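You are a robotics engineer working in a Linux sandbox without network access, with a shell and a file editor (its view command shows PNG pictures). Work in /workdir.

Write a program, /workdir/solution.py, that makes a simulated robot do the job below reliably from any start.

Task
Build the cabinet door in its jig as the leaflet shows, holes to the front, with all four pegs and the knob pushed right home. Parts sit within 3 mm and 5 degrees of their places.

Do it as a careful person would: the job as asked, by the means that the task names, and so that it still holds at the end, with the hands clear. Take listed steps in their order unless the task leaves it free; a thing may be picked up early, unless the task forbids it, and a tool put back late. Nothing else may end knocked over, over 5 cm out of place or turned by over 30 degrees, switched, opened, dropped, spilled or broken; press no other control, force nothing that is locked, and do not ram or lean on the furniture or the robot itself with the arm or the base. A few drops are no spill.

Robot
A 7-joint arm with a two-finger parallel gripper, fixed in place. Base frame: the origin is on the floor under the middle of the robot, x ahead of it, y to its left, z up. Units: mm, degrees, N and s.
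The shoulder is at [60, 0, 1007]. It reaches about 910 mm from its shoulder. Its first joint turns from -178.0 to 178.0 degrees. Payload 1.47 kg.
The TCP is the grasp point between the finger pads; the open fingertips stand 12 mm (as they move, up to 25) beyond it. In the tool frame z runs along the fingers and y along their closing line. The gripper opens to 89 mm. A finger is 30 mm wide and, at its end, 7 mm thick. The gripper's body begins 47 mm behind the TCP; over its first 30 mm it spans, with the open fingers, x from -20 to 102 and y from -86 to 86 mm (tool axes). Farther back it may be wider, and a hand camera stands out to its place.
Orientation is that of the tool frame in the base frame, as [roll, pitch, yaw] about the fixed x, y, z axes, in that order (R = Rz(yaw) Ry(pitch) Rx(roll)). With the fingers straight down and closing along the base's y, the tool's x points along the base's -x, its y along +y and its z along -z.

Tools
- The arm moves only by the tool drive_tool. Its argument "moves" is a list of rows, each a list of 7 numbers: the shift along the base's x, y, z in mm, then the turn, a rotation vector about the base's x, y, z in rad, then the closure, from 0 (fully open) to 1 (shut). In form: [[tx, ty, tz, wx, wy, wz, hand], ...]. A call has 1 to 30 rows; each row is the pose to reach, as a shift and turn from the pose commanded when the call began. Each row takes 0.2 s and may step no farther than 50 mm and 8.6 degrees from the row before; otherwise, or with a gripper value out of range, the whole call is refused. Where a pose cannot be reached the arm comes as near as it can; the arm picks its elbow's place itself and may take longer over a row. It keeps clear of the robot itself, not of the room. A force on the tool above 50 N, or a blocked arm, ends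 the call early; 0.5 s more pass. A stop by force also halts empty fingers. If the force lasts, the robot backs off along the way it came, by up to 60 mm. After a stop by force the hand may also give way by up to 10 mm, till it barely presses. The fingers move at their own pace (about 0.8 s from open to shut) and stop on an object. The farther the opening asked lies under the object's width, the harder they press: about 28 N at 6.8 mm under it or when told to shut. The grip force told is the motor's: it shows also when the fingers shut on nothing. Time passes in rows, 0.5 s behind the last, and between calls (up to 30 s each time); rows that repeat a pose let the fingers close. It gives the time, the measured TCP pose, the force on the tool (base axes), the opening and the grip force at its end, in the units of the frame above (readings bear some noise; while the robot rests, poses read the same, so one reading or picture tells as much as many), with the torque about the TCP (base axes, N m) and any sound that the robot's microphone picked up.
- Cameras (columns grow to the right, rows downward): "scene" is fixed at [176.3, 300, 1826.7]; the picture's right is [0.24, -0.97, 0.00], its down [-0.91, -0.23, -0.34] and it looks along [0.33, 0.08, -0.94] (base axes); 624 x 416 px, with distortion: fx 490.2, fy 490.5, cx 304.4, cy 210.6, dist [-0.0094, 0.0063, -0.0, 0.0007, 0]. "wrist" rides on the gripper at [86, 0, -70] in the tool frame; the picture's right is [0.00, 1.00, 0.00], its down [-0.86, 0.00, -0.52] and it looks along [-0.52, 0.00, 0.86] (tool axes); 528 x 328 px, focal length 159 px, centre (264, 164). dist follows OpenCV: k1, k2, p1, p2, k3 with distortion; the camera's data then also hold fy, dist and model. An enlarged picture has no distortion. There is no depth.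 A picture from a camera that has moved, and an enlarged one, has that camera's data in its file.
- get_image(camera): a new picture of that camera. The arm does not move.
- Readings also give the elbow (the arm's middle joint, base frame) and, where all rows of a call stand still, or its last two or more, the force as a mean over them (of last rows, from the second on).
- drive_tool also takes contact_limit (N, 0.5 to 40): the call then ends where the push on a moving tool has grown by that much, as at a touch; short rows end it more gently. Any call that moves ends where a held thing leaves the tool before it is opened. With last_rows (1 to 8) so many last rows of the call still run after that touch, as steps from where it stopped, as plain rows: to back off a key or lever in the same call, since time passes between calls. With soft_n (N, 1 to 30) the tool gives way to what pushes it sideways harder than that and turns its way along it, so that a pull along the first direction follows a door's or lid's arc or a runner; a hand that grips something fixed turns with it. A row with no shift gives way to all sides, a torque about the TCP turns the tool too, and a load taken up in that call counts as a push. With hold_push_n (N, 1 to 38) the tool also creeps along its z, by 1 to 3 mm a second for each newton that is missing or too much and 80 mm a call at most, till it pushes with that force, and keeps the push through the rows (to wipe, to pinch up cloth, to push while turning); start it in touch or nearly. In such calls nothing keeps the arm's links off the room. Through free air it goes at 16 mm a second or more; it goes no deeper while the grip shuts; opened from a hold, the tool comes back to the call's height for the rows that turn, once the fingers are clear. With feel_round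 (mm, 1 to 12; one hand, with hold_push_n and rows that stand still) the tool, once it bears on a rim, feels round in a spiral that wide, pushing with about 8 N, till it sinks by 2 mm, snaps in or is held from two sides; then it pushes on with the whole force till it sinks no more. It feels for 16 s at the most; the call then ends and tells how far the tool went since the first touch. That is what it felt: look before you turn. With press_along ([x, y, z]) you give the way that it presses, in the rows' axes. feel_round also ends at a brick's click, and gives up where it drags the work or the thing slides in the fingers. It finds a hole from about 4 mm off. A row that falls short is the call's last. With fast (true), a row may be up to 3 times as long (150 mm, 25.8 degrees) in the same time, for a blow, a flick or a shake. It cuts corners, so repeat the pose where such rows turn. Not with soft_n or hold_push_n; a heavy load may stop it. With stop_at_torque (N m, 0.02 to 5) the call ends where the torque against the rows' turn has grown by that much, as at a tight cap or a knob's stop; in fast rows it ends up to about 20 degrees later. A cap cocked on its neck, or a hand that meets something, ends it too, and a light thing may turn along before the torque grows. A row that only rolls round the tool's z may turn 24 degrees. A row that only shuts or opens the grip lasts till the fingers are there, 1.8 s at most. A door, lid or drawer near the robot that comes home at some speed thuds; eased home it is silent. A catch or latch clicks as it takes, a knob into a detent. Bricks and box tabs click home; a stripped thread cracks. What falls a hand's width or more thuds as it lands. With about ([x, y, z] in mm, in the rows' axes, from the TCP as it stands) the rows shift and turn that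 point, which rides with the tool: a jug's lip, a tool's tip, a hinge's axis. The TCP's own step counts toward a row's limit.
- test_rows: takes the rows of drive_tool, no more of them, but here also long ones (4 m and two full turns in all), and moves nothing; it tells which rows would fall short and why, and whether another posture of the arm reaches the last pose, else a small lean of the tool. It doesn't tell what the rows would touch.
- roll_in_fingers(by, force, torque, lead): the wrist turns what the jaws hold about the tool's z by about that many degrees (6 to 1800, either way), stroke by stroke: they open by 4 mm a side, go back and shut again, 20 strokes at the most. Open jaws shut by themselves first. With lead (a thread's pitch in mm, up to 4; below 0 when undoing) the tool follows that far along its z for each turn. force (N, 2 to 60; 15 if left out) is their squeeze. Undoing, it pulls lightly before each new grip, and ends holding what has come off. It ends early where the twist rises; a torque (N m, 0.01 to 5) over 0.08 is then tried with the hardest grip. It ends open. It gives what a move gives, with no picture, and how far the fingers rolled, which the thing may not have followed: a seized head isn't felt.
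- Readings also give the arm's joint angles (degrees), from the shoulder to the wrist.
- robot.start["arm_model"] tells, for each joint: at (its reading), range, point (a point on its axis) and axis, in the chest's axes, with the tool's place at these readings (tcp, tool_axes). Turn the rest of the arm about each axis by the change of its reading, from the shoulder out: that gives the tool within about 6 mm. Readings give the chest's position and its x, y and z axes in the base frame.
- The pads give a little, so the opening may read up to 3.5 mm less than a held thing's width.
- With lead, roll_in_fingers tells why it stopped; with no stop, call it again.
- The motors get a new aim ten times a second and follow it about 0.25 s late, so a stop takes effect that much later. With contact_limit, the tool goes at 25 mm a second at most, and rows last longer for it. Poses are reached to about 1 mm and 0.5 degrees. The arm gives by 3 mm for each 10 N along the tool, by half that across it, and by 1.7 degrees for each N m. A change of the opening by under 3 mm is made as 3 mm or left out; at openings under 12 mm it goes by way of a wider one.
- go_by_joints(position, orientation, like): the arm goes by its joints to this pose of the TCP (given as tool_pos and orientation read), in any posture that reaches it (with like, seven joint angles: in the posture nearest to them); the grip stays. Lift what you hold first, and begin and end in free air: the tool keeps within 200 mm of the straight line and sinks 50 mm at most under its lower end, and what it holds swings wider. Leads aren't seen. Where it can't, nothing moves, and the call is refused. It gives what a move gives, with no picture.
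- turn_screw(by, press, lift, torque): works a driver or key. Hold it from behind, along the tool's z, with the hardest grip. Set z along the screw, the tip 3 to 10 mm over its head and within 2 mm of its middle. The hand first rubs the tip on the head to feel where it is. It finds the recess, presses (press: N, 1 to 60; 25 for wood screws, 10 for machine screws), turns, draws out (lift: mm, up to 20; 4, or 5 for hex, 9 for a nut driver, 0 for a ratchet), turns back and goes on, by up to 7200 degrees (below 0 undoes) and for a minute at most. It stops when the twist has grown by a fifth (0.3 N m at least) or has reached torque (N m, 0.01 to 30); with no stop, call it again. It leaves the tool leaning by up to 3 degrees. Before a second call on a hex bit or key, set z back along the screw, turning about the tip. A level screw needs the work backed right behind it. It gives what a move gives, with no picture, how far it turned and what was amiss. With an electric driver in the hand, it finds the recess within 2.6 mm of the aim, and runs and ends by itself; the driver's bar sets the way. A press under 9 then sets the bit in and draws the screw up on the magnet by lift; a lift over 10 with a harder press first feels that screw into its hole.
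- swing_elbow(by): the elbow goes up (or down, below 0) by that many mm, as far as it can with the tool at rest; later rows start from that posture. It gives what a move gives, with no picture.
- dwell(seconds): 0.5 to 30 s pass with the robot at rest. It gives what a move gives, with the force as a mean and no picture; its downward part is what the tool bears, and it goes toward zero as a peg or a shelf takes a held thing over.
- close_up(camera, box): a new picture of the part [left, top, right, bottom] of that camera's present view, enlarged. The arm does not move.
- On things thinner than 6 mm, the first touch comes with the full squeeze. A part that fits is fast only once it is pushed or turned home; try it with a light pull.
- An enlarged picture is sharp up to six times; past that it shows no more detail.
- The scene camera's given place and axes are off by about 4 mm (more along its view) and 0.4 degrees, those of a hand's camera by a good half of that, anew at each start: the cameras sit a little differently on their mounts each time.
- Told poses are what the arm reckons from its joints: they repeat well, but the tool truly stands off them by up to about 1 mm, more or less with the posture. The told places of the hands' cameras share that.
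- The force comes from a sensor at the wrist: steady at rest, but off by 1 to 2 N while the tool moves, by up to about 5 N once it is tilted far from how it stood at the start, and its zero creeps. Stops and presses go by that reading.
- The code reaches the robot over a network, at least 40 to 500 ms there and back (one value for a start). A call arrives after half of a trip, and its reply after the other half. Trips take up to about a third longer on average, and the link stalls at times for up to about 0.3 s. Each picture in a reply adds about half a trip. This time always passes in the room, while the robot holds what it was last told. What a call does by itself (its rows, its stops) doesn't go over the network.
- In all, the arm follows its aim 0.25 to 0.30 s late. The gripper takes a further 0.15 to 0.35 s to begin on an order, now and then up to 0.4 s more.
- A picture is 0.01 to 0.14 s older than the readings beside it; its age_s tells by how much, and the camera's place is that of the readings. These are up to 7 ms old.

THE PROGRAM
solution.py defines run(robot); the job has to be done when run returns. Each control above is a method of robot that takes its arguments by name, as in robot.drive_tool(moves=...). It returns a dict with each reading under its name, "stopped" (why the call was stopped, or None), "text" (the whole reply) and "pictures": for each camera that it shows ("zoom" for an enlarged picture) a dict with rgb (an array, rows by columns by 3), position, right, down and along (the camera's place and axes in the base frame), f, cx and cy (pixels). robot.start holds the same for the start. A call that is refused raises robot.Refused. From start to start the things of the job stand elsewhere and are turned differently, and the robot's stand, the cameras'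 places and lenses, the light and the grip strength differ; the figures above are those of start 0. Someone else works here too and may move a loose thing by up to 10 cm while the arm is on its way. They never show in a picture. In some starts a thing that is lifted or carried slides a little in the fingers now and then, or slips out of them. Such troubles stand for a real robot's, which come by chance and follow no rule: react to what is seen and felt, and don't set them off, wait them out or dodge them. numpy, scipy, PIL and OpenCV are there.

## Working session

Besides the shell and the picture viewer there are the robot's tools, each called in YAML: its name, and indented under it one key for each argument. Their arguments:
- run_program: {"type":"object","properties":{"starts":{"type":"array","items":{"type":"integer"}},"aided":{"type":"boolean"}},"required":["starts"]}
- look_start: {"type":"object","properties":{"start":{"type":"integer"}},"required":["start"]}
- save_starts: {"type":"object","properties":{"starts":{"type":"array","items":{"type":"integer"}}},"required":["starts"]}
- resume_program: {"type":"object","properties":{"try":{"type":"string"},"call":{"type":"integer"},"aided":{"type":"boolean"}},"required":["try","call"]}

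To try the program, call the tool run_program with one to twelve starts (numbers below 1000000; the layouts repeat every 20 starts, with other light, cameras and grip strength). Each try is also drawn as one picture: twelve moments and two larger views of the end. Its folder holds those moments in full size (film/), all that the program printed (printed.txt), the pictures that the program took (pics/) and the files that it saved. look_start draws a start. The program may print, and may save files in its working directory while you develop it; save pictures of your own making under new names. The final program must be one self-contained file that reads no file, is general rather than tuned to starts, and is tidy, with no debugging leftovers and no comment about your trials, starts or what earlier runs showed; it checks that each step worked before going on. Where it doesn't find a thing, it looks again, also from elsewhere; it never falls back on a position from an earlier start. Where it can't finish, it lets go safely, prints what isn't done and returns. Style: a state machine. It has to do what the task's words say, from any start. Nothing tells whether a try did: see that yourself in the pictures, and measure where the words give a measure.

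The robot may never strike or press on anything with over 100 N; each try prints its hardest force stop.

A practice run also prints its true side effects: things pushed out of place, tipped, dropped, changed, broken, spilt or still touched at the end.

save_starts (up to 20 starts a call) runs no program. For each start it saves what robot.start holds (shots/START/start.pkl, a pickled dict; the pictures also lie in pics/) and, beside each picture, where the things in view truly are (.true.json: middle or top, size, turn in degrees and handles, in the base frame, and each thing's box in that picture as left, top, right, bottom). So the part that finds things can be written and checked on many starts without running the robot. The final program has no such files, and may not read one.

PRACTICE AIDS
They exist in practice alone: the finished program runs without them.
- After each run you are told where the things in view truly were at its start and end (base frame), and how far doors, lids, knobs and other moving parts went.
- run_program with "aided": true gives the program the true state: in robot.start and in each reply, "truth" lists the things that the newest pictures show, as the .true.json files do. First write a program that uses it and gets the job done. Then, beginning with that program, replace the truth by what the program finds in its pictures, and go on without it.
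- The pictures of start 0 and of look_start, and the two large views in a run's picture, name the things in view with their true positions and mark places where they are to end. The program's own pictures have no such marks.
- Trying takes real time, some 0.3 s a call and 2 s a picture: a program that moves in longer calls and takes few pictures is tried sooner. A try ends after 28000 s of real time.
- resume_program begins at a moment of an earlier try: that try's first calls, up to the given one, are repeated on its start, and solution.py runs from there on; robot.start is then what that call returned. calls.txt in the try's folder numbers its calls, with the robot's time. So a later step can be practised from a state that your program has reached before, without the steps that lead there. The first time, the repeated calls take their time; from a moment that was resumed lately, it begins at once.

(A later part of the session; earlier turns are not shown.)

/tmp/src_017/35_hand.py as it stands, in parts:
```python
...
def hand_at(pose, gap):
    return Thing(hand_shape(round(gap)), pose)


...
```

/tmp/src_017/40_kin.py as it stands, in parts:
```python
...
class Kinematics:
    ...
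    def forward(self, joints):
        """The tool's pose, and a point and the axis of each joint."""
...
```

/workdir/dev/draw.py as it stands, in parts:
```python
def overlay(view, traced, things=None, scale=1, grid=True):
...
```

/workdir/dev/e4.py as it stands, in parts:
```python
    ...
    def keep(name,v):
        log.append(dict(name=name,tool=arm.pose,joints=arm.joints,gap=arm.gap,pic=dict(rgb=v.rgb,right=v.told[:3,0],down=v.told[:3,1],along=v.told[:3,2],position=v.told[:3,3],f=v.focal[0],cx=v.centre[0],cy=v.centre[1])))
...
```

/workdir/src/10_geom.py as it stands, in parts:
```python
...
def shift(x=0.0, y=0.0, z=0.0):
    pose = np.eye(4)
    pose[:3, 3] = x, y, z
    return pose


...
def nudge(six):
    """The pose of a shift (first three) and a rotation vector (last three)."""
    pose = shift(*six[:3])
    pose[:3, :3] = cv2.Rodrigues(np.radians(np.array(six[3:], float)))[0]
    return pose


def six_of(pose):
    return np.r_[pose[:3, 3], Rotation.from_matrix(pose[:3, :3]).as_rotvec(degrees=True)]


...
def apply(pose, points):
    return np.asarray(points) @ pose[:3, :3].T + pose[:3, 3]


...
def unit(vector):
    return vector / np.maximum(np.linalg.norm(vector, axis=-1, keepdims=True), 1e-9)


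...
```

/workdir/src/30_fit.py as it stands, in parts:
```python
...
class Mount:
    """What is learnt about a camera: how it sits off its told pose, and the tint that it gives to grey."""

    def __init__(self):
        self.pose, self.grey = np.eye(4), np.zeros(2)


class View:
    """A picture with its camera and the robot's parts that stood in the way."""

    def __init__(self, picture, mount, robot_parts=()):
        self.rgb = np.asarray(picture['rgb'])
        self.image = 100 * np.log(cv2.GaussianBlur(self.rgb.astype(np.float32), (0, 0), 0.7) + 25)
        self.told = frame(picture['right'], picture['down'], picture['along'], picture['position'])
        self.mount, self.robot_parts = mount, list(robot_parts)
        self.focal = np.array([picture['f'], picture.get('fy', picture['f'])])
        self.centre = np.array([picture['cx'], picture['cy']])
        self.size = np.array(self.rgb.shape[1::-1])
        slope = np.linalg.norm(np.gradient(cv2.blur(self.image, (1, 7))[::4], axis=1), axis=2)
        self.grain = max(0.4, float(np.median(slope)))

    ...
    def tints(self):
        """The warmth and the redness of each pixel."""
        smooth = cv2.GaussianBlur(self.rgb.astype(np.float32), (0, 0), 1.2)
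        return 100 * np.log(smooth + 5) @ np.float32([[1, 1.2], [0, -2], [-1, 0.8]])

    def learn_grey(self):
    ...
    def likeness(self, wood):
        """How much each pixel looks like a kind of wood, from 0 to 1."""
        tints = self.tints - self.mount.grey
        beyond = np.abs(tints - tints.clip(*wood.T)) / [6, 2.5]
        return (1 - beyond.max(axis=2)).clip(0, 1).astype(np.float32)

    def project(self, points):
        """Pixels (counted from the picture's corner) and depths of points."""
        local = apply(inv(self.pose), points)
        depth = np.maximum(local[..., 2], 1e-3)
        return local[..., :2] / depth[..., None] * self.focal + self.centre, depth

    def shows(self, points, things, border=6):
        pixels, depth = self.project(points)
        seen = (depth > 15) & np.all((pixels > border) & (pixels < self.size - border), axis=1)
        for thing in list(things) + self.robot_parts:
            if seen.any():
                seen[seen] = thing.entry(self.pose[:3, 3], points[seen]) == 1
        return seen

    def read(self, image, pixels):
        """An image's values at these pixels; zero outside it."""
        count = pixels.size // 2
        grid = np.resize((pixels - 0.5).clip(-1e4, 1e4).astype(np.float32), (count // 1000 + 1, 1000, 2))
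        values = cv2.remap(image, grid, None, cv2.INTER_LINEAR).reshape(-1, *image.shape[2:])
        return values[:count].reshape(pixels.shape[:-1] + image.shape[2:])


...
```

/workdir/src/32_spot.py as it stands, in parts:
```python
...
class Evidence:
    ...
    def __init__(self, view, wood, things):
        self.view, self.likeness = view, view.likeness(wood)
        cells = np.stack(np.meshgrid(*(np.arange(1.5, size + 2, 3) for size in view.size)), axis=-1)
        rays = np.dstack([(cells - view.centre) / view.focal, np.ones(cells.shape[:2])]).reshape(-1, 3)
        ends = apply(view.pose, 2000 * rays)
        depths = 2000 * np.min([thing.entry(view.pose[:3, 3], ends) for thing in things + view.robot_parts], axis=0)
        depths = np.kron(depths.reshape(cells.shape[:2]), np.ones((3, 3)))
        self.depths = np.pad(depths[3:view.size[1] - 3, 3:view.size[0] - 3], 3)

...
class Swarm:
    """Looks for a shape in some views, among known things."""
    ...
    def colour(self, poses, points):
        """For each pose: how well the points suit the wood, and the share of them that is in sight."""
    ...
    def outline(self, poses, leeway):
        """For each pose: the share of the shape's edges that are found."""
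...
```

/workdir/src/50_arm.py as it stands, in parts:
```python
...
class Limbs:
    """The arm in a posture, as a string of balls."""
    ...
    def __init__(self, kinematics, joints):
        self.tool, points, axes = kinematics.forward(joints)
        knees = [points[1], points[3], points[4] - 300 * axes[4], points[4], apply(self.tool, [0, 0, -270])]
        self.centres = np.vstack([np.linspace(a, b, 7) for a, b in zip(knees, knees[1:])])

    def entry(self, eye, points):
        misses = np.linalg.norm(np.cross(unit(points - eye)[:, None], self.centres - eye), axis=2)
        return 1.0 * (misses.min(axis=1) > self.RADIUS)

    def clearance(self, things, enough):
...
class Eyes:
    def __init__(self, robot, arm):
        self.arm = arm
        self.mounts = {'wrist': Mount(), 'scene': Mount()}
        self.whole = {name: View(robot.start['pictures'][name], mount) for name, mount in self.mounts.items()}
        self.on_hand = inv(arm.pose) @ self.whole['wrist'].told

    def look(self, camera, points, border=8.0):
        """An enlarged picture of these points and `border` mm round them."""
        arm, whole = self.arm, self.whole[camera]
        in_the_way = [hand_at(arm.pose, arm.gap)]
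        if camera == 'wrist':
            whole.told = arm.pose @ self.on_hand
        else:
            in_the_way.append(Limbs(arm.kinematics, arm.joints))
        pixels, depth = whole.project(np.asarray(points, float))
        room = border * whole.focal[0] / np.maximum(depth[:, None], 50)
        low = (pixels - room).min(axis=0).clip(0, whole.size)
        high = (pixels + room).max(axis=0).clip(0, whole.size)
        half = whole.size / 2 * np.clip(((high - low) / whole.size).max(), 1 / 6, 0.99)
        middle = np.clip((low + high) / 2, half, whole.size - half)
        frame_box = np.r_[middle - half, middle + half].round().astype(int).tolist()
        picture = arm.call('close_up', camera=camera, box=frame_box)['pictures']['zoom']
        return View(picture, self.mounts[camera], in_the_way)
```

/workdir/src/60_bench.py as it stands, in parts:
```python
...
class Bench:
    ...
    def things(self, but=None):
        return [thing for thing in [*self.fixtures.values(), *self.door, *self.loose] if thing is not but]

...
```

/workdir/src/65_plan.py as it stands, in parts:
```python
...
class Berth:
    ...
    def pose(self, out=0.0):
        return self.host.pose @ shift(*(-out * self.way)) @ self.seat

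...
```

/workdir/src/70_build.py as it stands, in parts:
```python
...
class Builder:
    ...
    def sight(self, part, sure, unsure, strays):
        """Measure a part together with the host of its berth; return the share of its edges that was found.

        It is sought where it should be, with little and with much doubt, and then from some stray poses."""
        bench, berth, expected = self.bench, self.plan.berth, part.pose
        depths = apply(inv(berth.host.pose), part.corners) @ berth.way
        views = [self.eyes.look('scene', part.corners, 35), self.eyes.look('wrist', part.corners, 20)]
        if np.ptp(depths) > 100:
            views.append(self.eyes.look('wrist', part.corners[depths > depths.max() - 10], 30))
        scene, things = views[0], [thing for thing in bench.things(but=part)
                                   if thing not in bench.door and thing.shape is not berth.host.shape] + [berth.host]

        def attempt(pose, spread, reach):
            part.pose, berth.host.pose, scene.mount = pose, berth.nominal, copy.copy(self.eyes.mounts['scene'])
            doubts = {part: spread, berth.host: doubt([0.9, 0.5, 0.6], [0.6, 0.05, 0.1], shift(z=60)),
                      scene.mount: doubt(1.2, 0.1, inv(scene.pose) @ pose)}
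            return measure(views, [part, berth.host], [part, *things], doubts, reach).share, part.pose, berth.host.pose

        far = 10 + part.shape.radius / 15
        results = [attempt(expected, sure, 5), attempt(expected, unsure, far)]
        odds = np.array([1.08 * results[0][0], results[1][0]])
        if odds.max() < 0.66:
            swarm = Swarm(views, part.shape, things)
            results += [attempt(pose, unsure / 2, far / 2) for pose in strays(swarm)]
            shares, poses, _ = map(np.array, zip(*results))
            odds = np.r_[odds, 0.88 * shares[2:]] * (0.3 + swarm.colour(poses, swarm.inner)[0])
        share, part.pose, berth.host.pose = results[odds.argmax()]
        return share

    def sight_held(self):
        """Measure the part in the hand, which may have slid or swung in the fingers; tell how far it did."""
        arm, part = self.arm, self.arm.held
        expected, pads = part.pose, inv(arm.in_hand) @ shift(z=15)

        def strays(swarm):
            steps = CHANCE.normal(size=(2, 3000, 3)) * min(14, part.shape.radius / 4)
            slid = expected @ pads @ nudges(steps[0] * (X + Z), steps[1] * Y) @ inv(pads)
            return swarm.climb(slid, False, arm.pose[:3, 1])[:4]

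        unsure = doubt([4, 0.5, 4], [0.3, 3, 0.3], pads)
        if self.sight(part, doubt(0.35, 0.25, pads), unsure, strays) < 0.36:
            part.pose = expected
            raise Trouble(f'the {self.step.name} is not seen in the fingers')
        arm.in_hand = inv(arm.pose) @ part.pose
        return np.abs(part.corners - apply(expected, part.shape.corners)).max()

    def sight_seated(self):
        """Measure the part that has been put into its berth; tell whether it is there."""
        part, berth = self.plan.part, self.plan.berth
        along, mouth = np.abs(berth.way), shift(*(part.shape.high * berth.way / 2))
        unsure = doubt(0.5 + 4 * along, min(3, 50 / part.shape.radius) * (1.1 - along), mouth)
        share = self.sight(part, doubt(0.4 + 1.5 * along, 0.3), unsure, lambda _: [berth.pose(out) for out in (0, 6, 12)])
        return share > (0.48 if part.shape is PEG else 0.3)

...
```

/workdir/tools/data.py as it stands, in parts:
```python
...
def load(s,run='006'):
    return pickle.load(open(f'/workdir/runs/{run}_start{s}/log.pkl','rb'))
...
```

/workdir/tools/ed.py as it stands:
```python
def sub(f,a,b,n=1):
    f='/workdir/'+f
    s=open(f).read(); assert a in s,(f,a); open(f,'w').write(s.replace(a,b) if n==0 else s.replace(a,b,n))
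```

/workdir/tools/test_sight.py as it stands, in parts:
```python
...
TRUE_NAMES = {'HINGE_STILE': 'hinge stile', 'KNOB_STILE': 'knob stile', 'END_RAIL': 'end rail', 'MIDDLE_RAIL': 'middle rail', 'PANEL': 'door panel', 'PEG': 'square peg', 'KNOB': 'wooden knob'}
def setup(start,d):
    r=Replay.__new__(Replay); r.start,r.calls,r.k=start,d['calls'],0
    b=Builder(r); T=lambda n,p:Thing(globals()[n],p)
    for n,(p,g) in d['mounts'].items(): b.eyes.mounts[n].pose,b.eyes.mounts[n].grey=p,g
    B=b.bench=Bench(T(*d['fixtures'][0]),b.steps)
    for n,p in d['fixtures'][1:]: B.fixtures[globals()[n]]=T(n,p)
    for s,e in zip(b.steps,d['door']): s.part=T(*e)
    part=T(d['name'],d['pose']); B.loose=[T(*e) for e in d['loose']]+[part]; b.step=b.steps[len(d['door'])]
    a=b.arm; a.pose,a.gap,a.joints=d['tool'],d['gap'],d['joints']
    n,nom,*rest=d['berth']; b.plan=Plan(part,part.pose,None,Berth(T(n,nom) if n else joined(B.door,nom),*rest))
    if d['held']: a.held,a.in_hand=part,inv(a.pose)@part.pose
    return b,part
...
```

```bash
cd /workdir && cat tools/ed.py && python3 - <<'E'
import sys; sys.path.insert(0,'tools')
from ed import sub
sub('src/70_build.py',"""        odds = np.array([1.08 * results[0][0], results[1][0]])
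        if odds.max() < 0.66:
""","""        odds = np.array([(1 + 2.5 / part.shape.radius) * results[0][0], results[1][0]])
        if strays and odds.max() < 0.66:
""")
sub('src/70_build.py',"0.88 * shares[2:]","0.82 * shares[2:]")
sub('src/70_build.py',"""            steps = CHANCE.normal(size=(2, 3000, 3)) * min(14, part.shape.radius / 4)
""","""            steps = 14 * CHANCE.normal(size=(2, 3000, 3))
""")
sub('src/70_build.py',"""unsure, strays) < 0.36:""","""unsure, None if self.step.kind.plug else strays) < 0.33:""")
E
export OMP_NUM_THREADS=1
(python3 tools/test_sight.py same 019_start18 019_start19 019_start20 019_start22 > /tmp/a.txt 2>&1 &
python3 tools/test_sight.py slide 019_start18 019_start19 019_start20 019_start22 > /tmp/b.txt 2>&1; wait); cat /tmp/a.txt; echo; cat /tmp/b.txt
```

```text
def sub(f,a,b,n=1):
    f='/workdir/'+f
    s=open(f).read(); assert a in s,(f,a); open(f,'w').write(s.replace(a,b) if n==0 else s.replace(a,b,n))
019_start18 212 PEG True 0.64>0.60 old [-0.1  0.9  1.6] new [-0.2 -1.3  2.2] 0.5 deg 
019_start18 240 PEG True 0.59>0.58 old [0.3 0.8 1.8] new [ 0.3 -0.6  2.2] 0.1 deg 
019_start18 243 PEG True 0.67>0.62 old [-0.6 -1.4  2.6] new [-0.5  0.5  2. ] 0.3 deg 
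019_start18 304 PEG True 0.70>0.69 old [-0.3  0.4  1.7] new [-0.4 -0.8  2.1] 0.2 deg 
019_start18 331 PEG True 0.73>0.68 old [-0.6  1.   1.4] new [-0.4 -0.3  1.8] 0.4 deg 
019_start18 37 29s [0.02 0.06 0.06]
019_start19 137 PANEL True 0.48>0.50 old [-0.5 -0.   0.5] new [-2.5  0.   2.2] 0.4 deg 
019_start19 141 PANEL True 0.38>0.42 old [-0.3  0.1  0.3] new [-23.8   0.4  11.1] 6.2 deg 
019_start19 172 PANEL True 0.72>0.72 old [-3.8  0.7  4.9] new [-1.4  0.8  2.9] 0.3 deg 
019_start19 196 PANEL True 0.58>0.63 old [-1.2  0.2  0.7] new [-0.4  0.1  2.6] 1.1 deg 
019_start19 210 PANEL True 0.63>0.62 old [-1.2  0.1  2.9] new [-1.3  0.1  1.1] 0.5 deg 
019_start19 226 PANEL False 0.55>0.59 old [-2.4  0.3  2.7] new [-1.4  0.3  1.4] 0.6 deg 
019_start19 295 PEG True 0.57>0.56 old [ 0.   2.9 -1. ] new [-0.   0.8 -0.4] 0.4 deg 
019_start19 356 PEG True 0.68>0.67 old [ 0.   3.5 -0.7] new [ 0.   2.2 -0.4] 0.4 deg 
019_start19 45 52s [0.03 0.02 0.1 ]
019_start20 137 PANEL True 0.47>0.66 old [ 9.3 -0.8  3.3] new [ 0.8 -0.3  0.1] 7.0 deg 
019_start20 148 PANEL True 0.76>0.74 old [ 0.8 -1.4 -0.4] new [ 0.6 -1.5  1.5] 0.7 deg 
019_start20 183 PANEL True 0.76>0.74 old [ 0.6 -1.8  0.7] new [ 0.3 -1.8 -0.5] 0.1 deg 
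019_start20 297 PANEL False 0.66>0.64 old [ 1.7 -1.4  4.2] new [ 2.1 -1.5  1.1] 0.2 deg 
019_start20 355 PEG True 0.48>0.55 old [ 1.1 -2.7 -0.1] new [ 1.1 -5.6  1. ] 4.2 deg 
019_start20 358 PEG True 0.65>0.62 old [ 1.2 -0.1 -1. ] new [ 1.3 -3.1 -0.1] 0.5 deg 
019_start20 425 PEG True 0.67>0.66 old [ 1.   0.5 -1. ] new [ 1.  -0.8 -0.6] 0.4 deg 
019_start20 45 35s [0.03 0.03 0.19]
019_start22 135 PANEL True 0.78>0.77 old [-2.1 -0.4  1. ] new [-1.5 -0.4  0.5] 0.3 deg 
019_start22 248 PEG True 0.64>0.65 old [-0.2  1.3 -1.1] new [-0.2 -0.2 -0.6] 0.3 deg 
019_start22 251 PEG True 0.73>0.68 old [-0.9 -0.6 -0.4] new [-0.9  1.7 -1.2] 0.4 deg 
019_start22 288 PEG True 0.55>0.49 old [-1.6  2.9 -1.2] new [-1.4  0.5 -0.5] 0.5 deg 
019_start22 314 PEG True 0.64>0.60 old [-0.5  1.2 -0.5] new [-0.6 -0.2 -0.1] 0.2 deg 
019_start22 349 PEG True 0.62>0.69 old [-0.7  4.7 -2.1] new [-0.8  0.2 -0.7] 0.9 deg 
019_start22 45 27s [0.04 0.04 0.21]

019_start18 40 HINGE_STILE True 0.72>0.65 old [-0.3  0.   2.1] new [65.2 -0.1  2. ] 0.1 deg [20. -8. -2.]
019_start18 160 PANEL True 0.67>0.58 old [-0.3  0.8  1. ] new [-0.2  0.8  7.9] 0.1 deg [  1. -17.   3.]
019_start18 212 PEG True 0.64>0.63 old [-0.1  0.9  1.6] new [-0.1  3.7 -1.4] 7.3 deg [ 1. -3. 10.]
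019_start18 215 PEG True 0.65>0.59 old [-0.4  1.6  1.8] new [-0.5  1.7 -0.3] 7.1 deg [0. 0. 7.]
019_start18 240 PEG True 0.59>0.51 old [0.3 0.8 1.8] new [ 0.1  5.7 -1.3] 5.1 deg [-4.  3.  5.]
019_start18 243 PEG True 0.67>0.68 old [-0.6 -1.4  2.6] new [-1.1 -3.6  3.3] 0.6 deg [ 3. -3.  8.]
019_start18 246 PEG True 0.71>0.50 old [-0.5 -0.2  2.5] new [-0.2  0.5  4.9] 9.9 deg [-3. -5. 10.]
019_start18 307 PEG True 0.61>0.71 old [-0.3  1.4  1.7] new [-0.4 -0.5  2.3] 0.4 deg [-2. -5.  4.]
019_start18 334 PEG True 0.68>0.62 old [-0.4  1.4  2.1] new [-0.3  4.3 -1.2] 8.5 deg [-3.  2.  9.]
019_start18 356 KNOB True 0.57>0.37 old [-0.5 -0.8  2.4] new [-0.4 -6.2  0.4] 9.1 deg [ 5. -1.  3.]
019_start18 25 38s [0.03 0.1  0.12]
019_start19 58 END_RAIL True 0.55>0.38 old [ 0.2 -0.3  0.4] new [ -4.6  -0.4 -11.6] 8.7 deg [-11.  12.  -8.]
019_start19 137 PANEL True 0.48>0.51 old [-0.5 -0.   0.5] new [-1.8  0.   3.8] 0.8 deg [10.  7. -2.]
019_start19 141 PANEL True 0.38>0.42 old [-0.3  0.1  0.3] new [-24.    0.4  11.2] 6.2 deg [16.  6.  9.]
019_start19 166 PANEL True 0.65>0.63 old [-0.5  0.3  3.1] new [-0.1  0.3  0.9] 0.3 deg [ 22. -11.  -7.]
019_start19 172 PANEL True 0.72>0.71 old [-3.8  0.7  4.9] new [-9.1  0.7  5.1] 2.9 deg [-19. -11.   7.]
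019_start19 176 PANEL True 0.63>0.57 old [-0.6  0.3  2.8] new [-1.1  0.3  5.4] 0.3 deg [  9. -16.  -3.]
019_start19 180 PANEL True 0.66>0.63 old [-1.2  0.   3.8] new [-2.6  0.2  2. ] 1.6 deg [-3.  7. -1.]
019_start19 188 PANEL True 0.74>0.73 old [-2.5  0.5  4.5] new [-7.   0.5  4.9] 0.8 deg [ 4. 15.  6.]
019_start19 200 PANEL True 0.69>0.61 old [-1.5 -0.2  2.8] new [-3.6 -0.1  1. ] 2.1 deg [-8. -8.  2.]
019_start19 218 PANEL True 0.62>0.58 old [-1.3  0.2  2.2] new [-0.7  0.2  4.4] 0.9 deg [ -1. -13. -10.]
019_start19 268 PEG True 0.67>0.55 old [-0.2  1.  -0.4] new [-0.4 -4.7 -0.5] 6.6 deg [ 4. -4.  7.]
019_start19 271 PEG True 0.70>0.43 old [-0.2  0.9 -0.2] new [-0.4  7.8  7.7] 10.8 deg [-3. -1. -8.]
019_start19 295 PEG True 0.57>0.52 old [ 0.   2.9 -1. ] new [-0.2  0.6 -6.8] 13.4 deg [ 4. -1. 13.]
019_start19 319 PEG True 0.67>0.43 old [-0.5  0.7 -0.5] new [-0.5  0.4 -2.5] 12.4 deg [-2. -1. 12.]
019_start19 322 PEG True 0.63>0.48 old [-0.4 -0.  -0.6] new [-0.5  8.5 -5.8] 7.5 deg [-3.  5.  7.]
019_start19 356 PEG True 0.68>0.56 old [ 0.   3.5 -0.7] new [-0.   3.4 10.6] 15.0 deg [ -1.   0. -14.]
019_start19 33 64s [0.14 0.07 0.49]
019_start20 57 END_RAIL True 0.72>0.69 old [ 0.6 -0.9 -1. ] new [ 0.7 -0.9  0.9] 0.5 deg [ 18. -21.  -6.]
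019_start20 61 END_RAIL True 0.72>0.69 old [ 1.  -1.1 -1.1] new [ 1.  -1.1  1.6] 0.7 deg [ 22. -10.  10.]
019_start20 137 PANEL True 0.47>0.66 old [ 9.3 -0.8  3.3] new [ 0.8 -0.3 -0.1] 7.0 deg [-5. 13.  3.]
019_start20 144 PANEL True 0.78>0.82 old [-0.5 -2.   2. ] new [ 0.4 -2.   0.5] 1.0 deg [16. 10.  3.]
019_start20 148 PANEL True 0.76>0.71 old [ 0.8 -1.4 -0.4] new [ 0.8 -1.4 -2.3] 0.1 deg [-9. 12. -7.]
019_start20 193 PANEL True 0.79>0.69 old [ 3.5 -1.8 -0.6] new [ 3.8 -1.8 -4.9] 1.2 deg [ 10. -10. -10.]
019_start20 349 PEG True 0.65>0.56 old [ 0.9 -0.4 -1.6] new [ 0.9 -5.1  2.9] 12.3 deg [ -1.  -5. -12.]
019_start20 352 PEG True 0.60>0.59 old [ 1.4 -1.7 -0.5] new [ 1.  -0.4 -1.1] 0.5 deg [-3. -1. -1.]
019_start20 355 PEG True 0.48>0.56 old [ 1.1 -2.7 -0.1] new [  0.1 -14.3  -0.2] 12.8 deg [  4.  -2. -13.]
019_start20 358 PEG True 0.65>0.64 old [ 1.2 -0.1 -1. ] new [ 0.9 -1.3  0.8] 4.9 deg [  4.  -5. -11.]
019_start20 408 PEG True 0.64>0.62 old [ 0.8 -2.4  0.2] new [ 1.5 -3.4  3. ] 8.8 deg [ 5.  3. -5.]
019_start20 412 PEG True 0.70>0.56 old [ 1.  -1.1 -1.1] new [ 1.  -1.1  1.2] 7.8 deg [-4. -1. -5.]
019_start20 416 PEG True 0.66>0.50 old [ 0.7 -0.7 -1.3] new [ 0.8 -4.7  2.8] 11.8 deg [  4.  -1. -12.]
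019_start20 420 PEG True 0.70>0.50 old [ 0.3 -0.8 -0.8] new [ 0.  -4.2  0.7] 10.8 deg [  5.   1. -11.]
019_start20 425 PEG True 0.67>0.73 old [ 1.   0.5 -1. ] new [ 0.7 -5.2  4.8] 13.8 deg [ -4.  -0. -11.]
019_start20 34 52s [0.06 0.04 0.65]
019_start22 58 END_RAIL True 0.74>0.62 old [-0.1  0.3 -0.8] new [-0.5 -0.4 -3.3] 2.0 deg [ 7.  8. -9.]
019_start22 62 END_RAIL True 0.71>0.67 old [-0.5 -0.1 -0.1] new [-0.8 -0.1  3.1] 1.2 deg [-21. -19.  13.]
019_start22 87 MIDDLE_RAIL True 0.70>0.67 old [-0.1  0.5  0.3] new [0.1 0.5 1.6] 1.1 deg [ 11. -19.  -9.]
019_start22 110 END_RAIL True 0.73>0.69 old [-0.6  0.2 -0.5] new [-0.8  0.2  2.4] 0.8 deg [-10.   2.   2.]
019_start22 139 PANEL True 0.69>0.74 old [-1.4 -0.8  1.2] new [40.6  0.  17.5] 36.0 deg [-20.  -5.   2.]
019_start22 181 PANEL True 0.65>0.60 old [-0.3 -0.1  0.9] new [-0.3  0.6  4. ] 1.8 deg [  5. -11.  -3.]
019_start22 237 PEG True 0.65>0.64 old [-0.7 -0.7 -0.6] new [-0.4 -0.7  9. ] 6.8 deg [ -5.  -5. -12.]
019_start22 240 PEG True 0.67>0.58 old [-1.2 -0.3 -0.4] new [-1.1  1.8 -3.5] 8.6 deg [-2.  1.  9.]
019_start22 245 PEG True 0.66>0.64 old [-0.6 -0.4 -0.2] new [-0.3  1.2  5.4] 7.1 deg [-3. -2.  9.]
019_start22 248 PEG True 0.64>0.61 old [-0.2  1.3 -1.1] new [-0.1  1.6 -2.4] 4.5 deg [ 3. -4.  9.]
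019_start22 251 PEG True 0.73>0.68 old [-0.9 -0.6 -0.4] new [-0.8 -2.  -0. ] 0.4 deg [ 4. -4.  4.]
019_start22 254 PEG True 0.70>0.69 old [-0.8 -1.9 -0.1] new [-0.8 -3.3  1.6] 4.5 deg [-3. -3. -0.]
019_start22 262 PEG True 0.62>0.53 old [-0.7  3.5 -1.4] new [-0.7  7.6 -1.2] 6.0 deg [-3.  3. -6.]
019_start22 288 PEG True 0.55>0.47 old [-1.6  2.9 -1.2] new [-1.6 -0.6 -0.9] 5.5 deg [ 5.  0. -5.]
019_start22 291 PEG True 0.61>0.70 old [-0.7  2.5 -0.6] new [-0.6  0.1  0.6] 4.6 deg [-4. -0. -3.]
019_start22 314 PEG True 0.64>0.48 old [-0.5  1.2 -0.5] new [-0.5  0.4  3.3] 12.8 deg [  1.  -0. -13.]
019_start22 317 PEG True 0.66>0.69 old [-0.6  2.3 -0.9] new [-0.7  0.7 -0.4] 0.5 deg [ 4. -5.  9.]
019_start22 320 PEG True 0.57>0.38 old [-0.5  2.7 -1.9] new [-0.3  1.2 -8.7] 4.6 deg [3. 5. 5.]
019_start22 349 PEG True 0.62>0.59 old [-0.7  4.7 -2.1] new [-0.7  2.6 -2.8] 4.9 deg [ 1. -1.  5.]
019_start22 352 PEG True 0.62>0.54 old [-0.8  5.  -1.6] new [-0.8  9.5 -3. ] 0.6 deg [-3. -2.  1.]
019_start22 375 KNOB True 0.70>0.41 old [-1.2  0.4  0.6] new [-7.3  0.6  5.1] 14.7 deg [-1. -5. 13.]
019_start22 398 KNOB True 0.59>0.20 old [-0.8  1.  -0.6] new [ -0.8  -4.3 -10. ] 13.4 deg [ 6.  4. 13.]
019_start22 31 31s [0.12 0.26 1.54]
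```

```bash
cd /workdir && cat dev/draw.py && cat > tools/one_sight.py <<'E'
# one_sight.py run k [sx sz ry] : redo one sighting and draw all attempts
import sys; a=sys.argv; sys.argv=a[:1]; __name__='x'
exec(open('/workdir/tools/test_sight.py').read())
start,S=pickle.load(open(f'/workdir/runs/{a[1]}/sights.pkl','rb')); d=[d for d in S if d['k']==int(a[2])][0]
b,part=setup(start,d)
if len(a)>3:
    st=[float(x) for x in a[3:6]]
    part.pose=b.arm.pose@shift(z=15)@nudge([st[0],0,st[1],0,st[2],0])@shift(z=-15)@inv(b.arm.pose)@d['result']; b.arm.in_hand=inv(b.arm.pose)@part.pose
m0=measure; keep={}
def measure(views,traced,things,doubts,reach):
    f=m0(views,traced,things,doubts,reach); keep.update(views=views,things=things)
    sw=Swarm(views,part.shape,things[1:])
    print('%.2f sup %.2f n%d'%(f.share,f.support,f.foremost.sum()),six_of(inv(d['result'])@part.pose).round(1),sw.colour(part.pose[None],sw.inner).ravel(), sw.outline(part.pose[None],1)); return f
b.sight_held() if d['held'] else b.sight_seated()
new=part.pose; rows=[]
for p in (d['result'],new):
    part.pose=p; ims=[overlay(v,[part],keep['things']) for v in keep['views']]; h=max(i.shape[0] for i in ims)
    rows.append(np.hstack([np.pad(i,((0,h-i.shape[0]),(0,0),(0,0))) for i in ims]))
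cv2.imwrite('/workdir/v/one.jpg',np.vstack(rows))
E
OMP_NUM_THREADS=1 python3 tools/one_sight.py 019_start19 141
```

```text
def overlay(view, traced, things=None, scale=1, grid=True):
    im = cv2.resize(np.ascontiguousarray(view.rgb[..., ::-1]), None, fx=scale, fy=scale, interpolation=cv2.INTER_CUBIC)
    for t in traced:
        tr = Trace(view, t, things if things is not None else traced, 1.0)
        if not tr.count: continue
        w = (tr.strengths*np.exp(-0.25*(tr.offsets/tr.blur[:,None])**2)).max(1)
        for p, x in zip(tr.pixels, w):
            cv2.circle(im, tuple(int(round(c*16)) for c in (p*scale-0.5)), 16, (0,255,0) if x>0.3 else (0,0,255), -1, cv2.LINE_AA, 4)
    return im
0.38 sup 0.34 n277 [-0.   0.   0.2  0.  -0.1  0. ] [0.7 1. ] [0.47]
0.38 sup 0.34 n277 [ 0.  0. -0. -0. -0.  0.] [0.7 1. ] [0.48]
0.42 sup 0.38 n193 [-23.5   0.3  10.9  -0.1   6.2  -0.1] [0.91 1.  ] [0.41]
0.33 sup 0.33 n186 [-24.8  -0.1  -3.6   0.   16.4  -0.1] [0.86 0.93] [0.37]
0.31 sup 0.33 n144 [-24.7  -0.1   4.4  -0.1 -13.3   0.1] [0.84 0.96] [0.39]
0.31 sup 0.33 n237 [-1.4  0.2  6.1 -0.1  9.9 -0. ] [0.7 1. ] [0.41]
```

View /workdir/v/one.jpg

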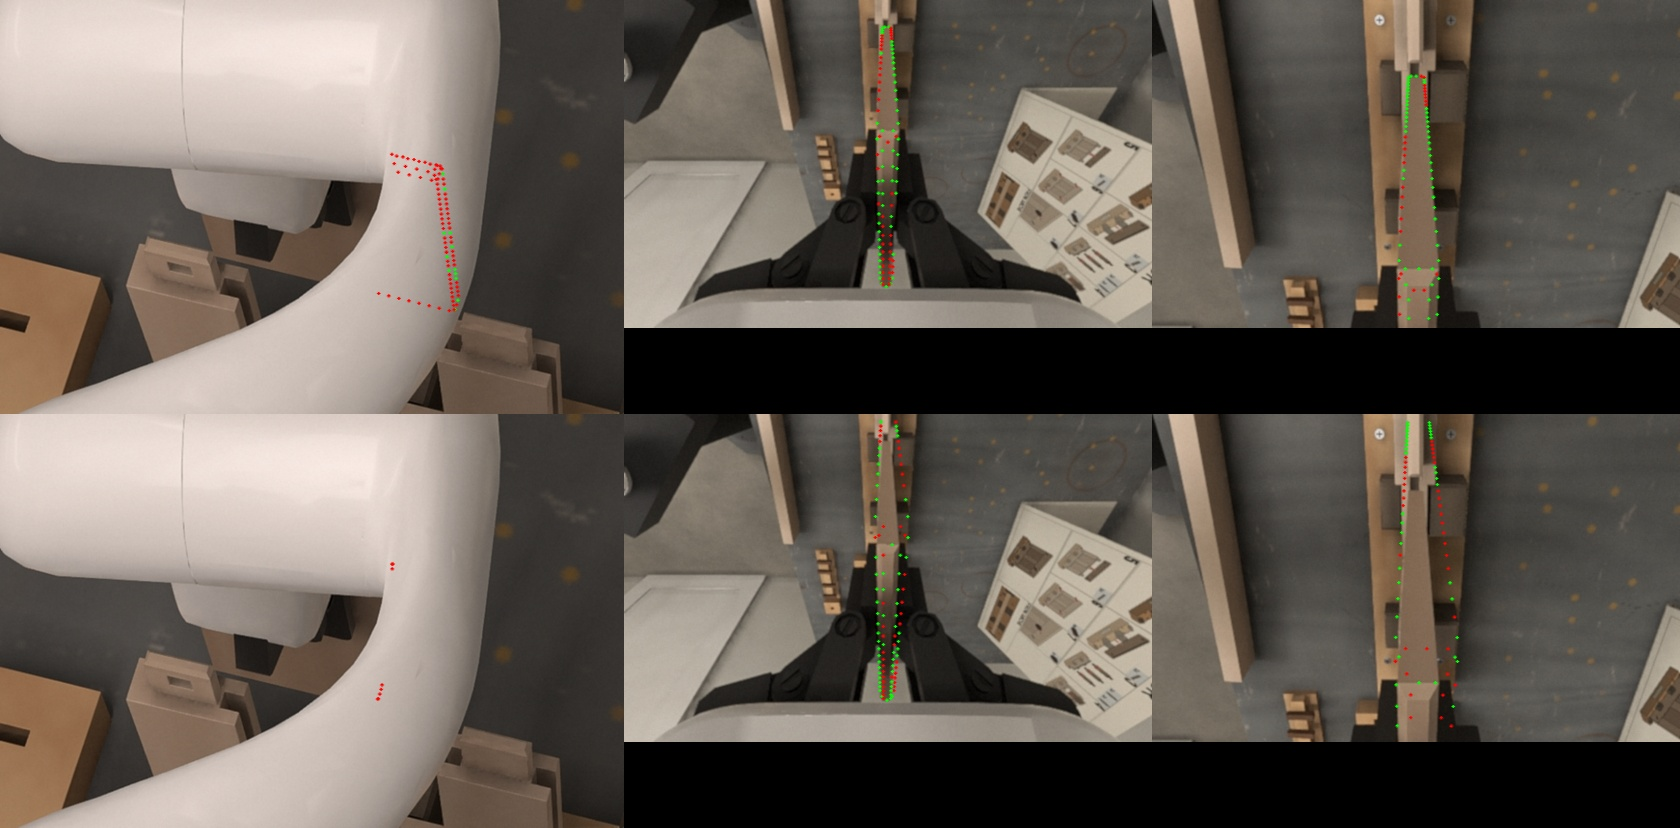

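```bash
cd /workdir && cat src/40_kin.py | sed -n 1,45p && cat > tools/limbs.py <<'E'
import sys; sys.argv=sys.argv[:1]; __name__='x'
exec(open('/workdir/tools/test_sight.py').read())
ims=[]
for run,ks in (('019_start19',(141,58,268)),('019_start18',(40,160,212)),('019_start22',(139,87))):
    start,S=pickle.load(open(f'/workdir/runs/{run}/sights.pkl','rb'))
    for d in [d for d in S if d['k'] in ks]+([None] if run[-2:]=='22' else []):
        b,part=setup(start,d or S[0])
        if d: v=View(d['calls'][0][2]['pictures']['zoom'],b.eyes.mounts['scene']); q=d['joints']
        else: v=View(start['pictures']['scene'],b.eyes.mounts['scene']); q=np.array(start['joint angles'])
        L=Limbs(b.arm.kinematics,q)
        cells=np.stack(np.meshgrid(*(np.arange(0,s,2)+1 for s in v.size)),-1)
        rays=np.dstack([(cells-v.centre)/v.focal,np.ones(cells.shape[:2])]).reshape(-1,3)
        m=(L.entry(v.pose[:3,3],apply(v.pose,2000*rays))<1).reshape(cells.shape[:2]).astype(np.uint8)
        im=np.ascontiguousarray(v.rgb[...,::-1]); cs,_=cv2.findContours(m,cv2.RETR_LIST,cv2.CHAIN_APPROX_NONE)
        cv2.drawContours(im,[2*c for c in cs],-1,(0,0,255),2)
        _,P,A=b.arm.kinematics.forward(q)
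        for t,c in ((0,(255,0,0)),(70,(0,200,0))): cv2.circle(im,tuple(v.project(P[5]+t*A[5])[0].astype(int).tolist()),5,c,-1)
        ims.append(cv2.resize(im,None,fx=.7,fy=.7))
print(P,A)
cv2.imwrite('/workdir/v/one.jpg',np.vstack([np.hstack(ims[k:k+3]) for k in (0,3,6)]))
E
OMP_NUM_THREADS=1 python3 tools/limbs.py
```

```text
# ---------------------------------------------------------------------------
# The arm's kinematics
# ---------------------------------------------------------------------------

class Kinematics:
    EASE = np.array([0.1, 0.1, 0.4, 0.1, 0.45, 0.1, 0.05])    # dislike of each joint's departure
    EASY = np.array([0.0, 20.0, 0.0, 100.0, 0.0, 50.0, 0.0])
    MARGINS = np.array([22, 22, 22, 12, 22, 22, 9])           # how far each joint should stay from its ends
    MAST = np.array([-90.0, 165.0])                           # the pole on the robot's stand
    STRAIGHT = 33.0                                           # the elbow's reading near full stretch
    NEAREST = 170.0                                           # how near the wrist may come to the first axis

    def __init__(self, start):
        model = start['arm_model']
        chest = frame(*start['chest axes'], start['chest position'])
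        self.at = np.array(model['at'])
        self.low, self.high = np.array(model['range']).T
        self.low[3] = self.STRAIGHT
        self.points = apply(chest, model['point'])
        self.axes = unit(np.array(model['axis'])) @ chest[:3, :3].T
        self.tool = chest @ frame(*model['tool_axes'], model['tcp'])

    def forward(self, joints):
        """The tool's pose, and a point and the axis of each joint."""
        pose, points, axes = np.eye(4), [], []
        for point, axis, angle in zip(self.points, self.axes, joints - self.at):
            points.append(apply(pose, point))
            axes.append(pose[:3, :3] @ axis)
            step = turn(axis, angle)
            step[:3, 3] = point - step[:3, :3] @ point
            pose = pose @ step
        return pose @ self.tool, np.array(points), np.array(axes)

    def strain(self, joints, relax=True):
        """Residuals that grow in awkward postures and near the joints' ends, and their slopes."""
        margins = self.MARGINS if relax else 5
        over = joints - np.clip(joints, self.low + margins, self.high - margins)
        residuals = np.r_[relax * self.EASE * (joints - self.EASY), 3 * over]
        return residuals, np.vstack([np.diag(relax * self.EASE), np.diag(3.0 * (over != 0))])

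    def solve(self, goal, joints, relax=True):
        """A posture for a pose: the easiest found from these joints, or else the nearest; or None."""
        joints = np.array(joints, float)
        for _ in range(40):
            pose, points, axes = self.forward(joints)
[[  59.9     0.01 1007.  ]
 [  59.9     0.01 1007.  ]
 [  42.78 -212.91 1207.59]
 [  92.67 -204.07 1221.19]
 [ 423.44  -92.43 1259.89]
 [ 423.44  -92.43 1259.89]
 [ 490.87  -57.47 1162.93]] [[ 0.    0.    1.  ]
 [-1.    0.08  0.  ]
 [-0.06 -0.73  0.68]
 [-0.3   0.67  0.68]
 [ 0.89  0.46 -0.05]
 [-0.46  0.89 -0.  ]
 [-0.   -0.   -1.  ]]Traceback (most recent call last):
  File "/workdir/tools/limbs.py", line 20, in <module>
    cv2.imwrite('/workdir/v/one.jpg',np.vstack([np.hstack(ims[k:k+3]) for k in (0,3,6)]))
                                                ~~~~~~~~~^^^^^^^^^^^^
    return _nx.concatenate(arrs, 1, dtype=dtype, casting=casting)
           ~~~~~~~~~~~~~~~^^^^^^^^^^^^^^^^^^^^^^^^^^^^^^^^^^^^^^^
ValueError: all the input array dimensions except for the concatenation axis must match exactly, but along dimension 0, the array at index 0 has size 290 and the array at index 2 has size 291
```

View /workdir/v/one.jpg

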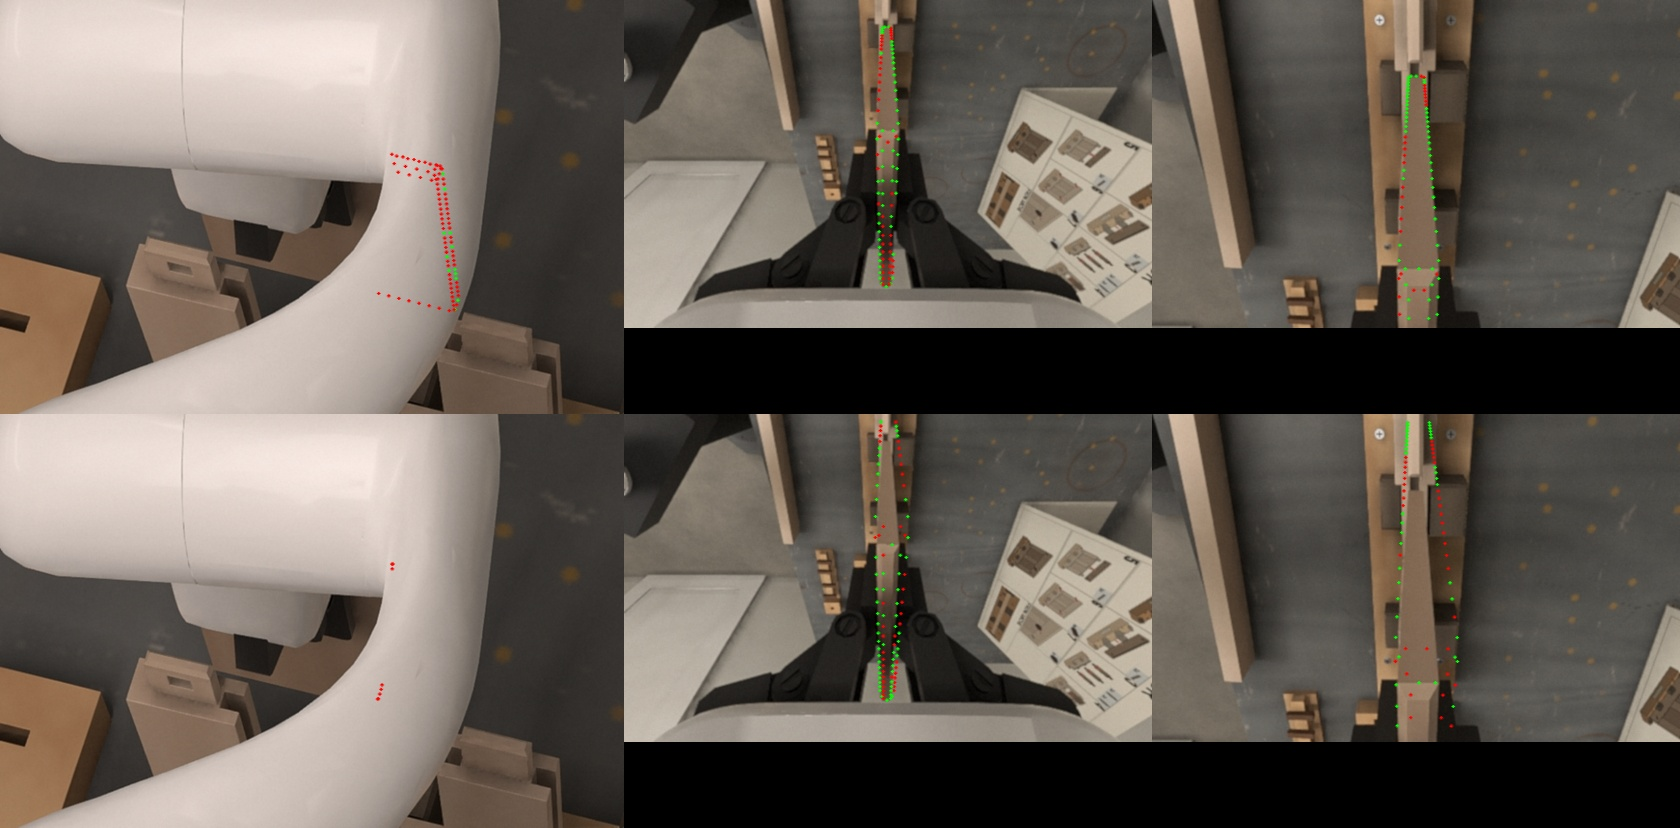

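```bash
cd /workdir && sed -i 's/cv2.resize(im,None,fx=.7,fy=.7)/cv2.resize(im,(420,280))/; s/^print(P,A)//' tools/limbs.py && OMP_NUM_THREADS=1 python3 tools/limbs.py
```

```text
(no output)
```

View /workdir/v/one.jpg

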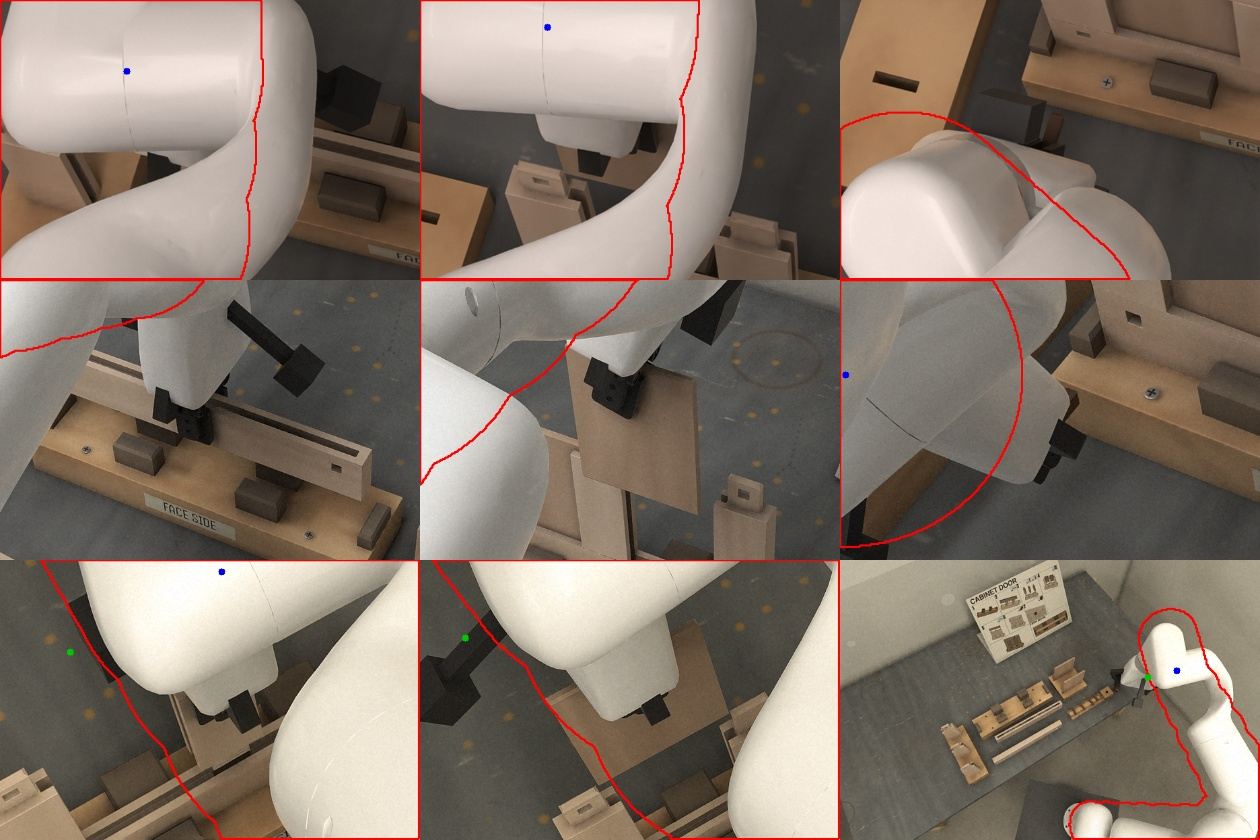

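```bash
cd /workdir && python3 - <<'E'
import sys; sys.path.insert(0,'tools')
from ed import sub
f='src/30_fit.py'
sub(f,'''and the tint that it gives to grey."""

    def __init__(self):
        self.pose, self.grey = np.eye(4), np.zeros(2)
''','''and the tints that it gives to the bench."""

    def __init__(self, sees_arm):
        self.pose, self.grey, self.sees_arm = np.eye(4), np.zeros(3), sees_arm
''')
sub(f,'''    """A picture with its camera and the robot's parts that stood in the way."""

    def __init__(self, picture, mount, robot_parts=()):''','''    """A picture with its camera, and the hand as it stood then."""

    def __init__(self, picture, mount, hand=None):''')
sub(f,"self.mount, self.robot_parts = mount, list(robot_parts)","self.mount, self.hand = mount, hand")
sub(f,'''"""The warmth and the redness of each pixel."""''','''"""The warmth, the redness and the brightness of each pixel."""''')
sub(f,'''np.float32([[1, 1.2], [0, -2], [-1, 0.8]])
''','''np.float32([[1, 1.2, 0], [0, -2, 0], [-1, 0.8, 1]])

    @functools.cached_property
    def veil(self):
        """One where the white arm is in the picture."""
        warmth, _, brightness = np.moveaxis(self.tints - self.mount.grey, 2, 0)
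        white = np.uint8((warmth < 14) & (brightness > 35) & self.mount.sees_arm)
        return cv2.dilate(cv2.erode(white, np.ones((15, 15))), np.ones((21, 21)))
''')
sub(f,"tints = self.tints - self.mount.grey\n","tints = (self.tints - self.mount.grey)[..., :2]\n")
sub(f,"""        for thing in list(things) + self.robot_parts:
""","""        seen &= self.read(self.veil, pixels) == 0
        for thing in [*things, self.hand]:
""")
f='src/32_spot.py'
sub(f,"for thing in things + view.robot_parts]","for thing in [*things, view.hand]]")
sub(f,"3:view.size[0] - 3], 3)","3:view.size[0] - 3], 3) * (1 - view.veil)")
f='src/50_arm.py'
sub(f,'''        knees = [points[1], points[3], points[4] - 300 * axes[4], points[4], apply(self.tool, [0, 0, -270])]
        self.centres = np.vstack([np.linspace(a, b, 7) for a, b in zip(knees, knees[1:])])

    def entry(self, eye, points):
        misses = np.linalg.norm(np.cross(unit(points - eye)[:, None], self.centres - eye), axis=2)
        return 1.0 * (misses.min(axis=1) > self.RADIUS)
''','''        forearm = points[4] - np.array([[300, 0], [170, 0], [70, 55], [0, 55]]) @ axes[4:6]
        knees = [points[1], points[3], *forearm, points[6], apply(self.tool, [0, 0, -270])]
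        self.centres = np.vstack([np.linspace(a, b, 4, endpoint=False) for a, b in zip(knees[1:], knees)])
''')
sub(f,"{'wrist': Mount(), 'scene': Mount()}","{'wrist': Mount(sees_arm=False), 'scene': Mount(sees_arm=True)}")
sub(f,'''        in_the_way = [hand_at(arm.pose, arm.gap)]
''','')
sub(f,'''        else:
            in_the_way.append(Limbs(arm.kinematics, arm.joints))
''','')
sub(f,"self.mounts[camera], in_the_way)","self.mounts[camera], hand_at(arm.pose, arm.gap))")
# test tools: old records have no brightness
sub('tools/test_sight.py',"b.eyes.mounts[n].grey=p,g","b.eyes.mounts[n].grey=p,(g if len(g)==3 else np.r_[g,BRIGHT(start)])")
sub('tools/test_sight.py',"def setup(","""def BRIGHT(start):
    v=View(start['pictures']['scene'],Mount(True)); t=v.tints[140:280,200:420].reshape(-1,3); return np.median(t[t[:,0]<np.median(t[:,0]),2])
def setup(""")
sub('tools/limbs.py',"m=(L.entry(v.pose[:3,3],apply(v.pose,2000*rays))<1).reshape(cells.shape[:2]).astype(np.uint8)","m=np.ascontiguousarray(v.veil[::2,::2]); print(v.mount.grey)")
E
grep -n "robot_parts\|Mount()" -r src dev tools | cut -c1-140; OMP_NUM_THREADS=1 python3 tools/limbs.py | uniq
```

```text
tools/test_survey.py:7:    m=Mount()
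tools/looks.py:8:        m=mounts.setdefault(e['cam'],Mount()); m.pose,m.grey=e['mount'],e['grey']; t=e['told']
[  9.74   2.78 444.86]
[  3.12  -0.55 448.9 ]
[ 13.3   -4.93 441.83]
```

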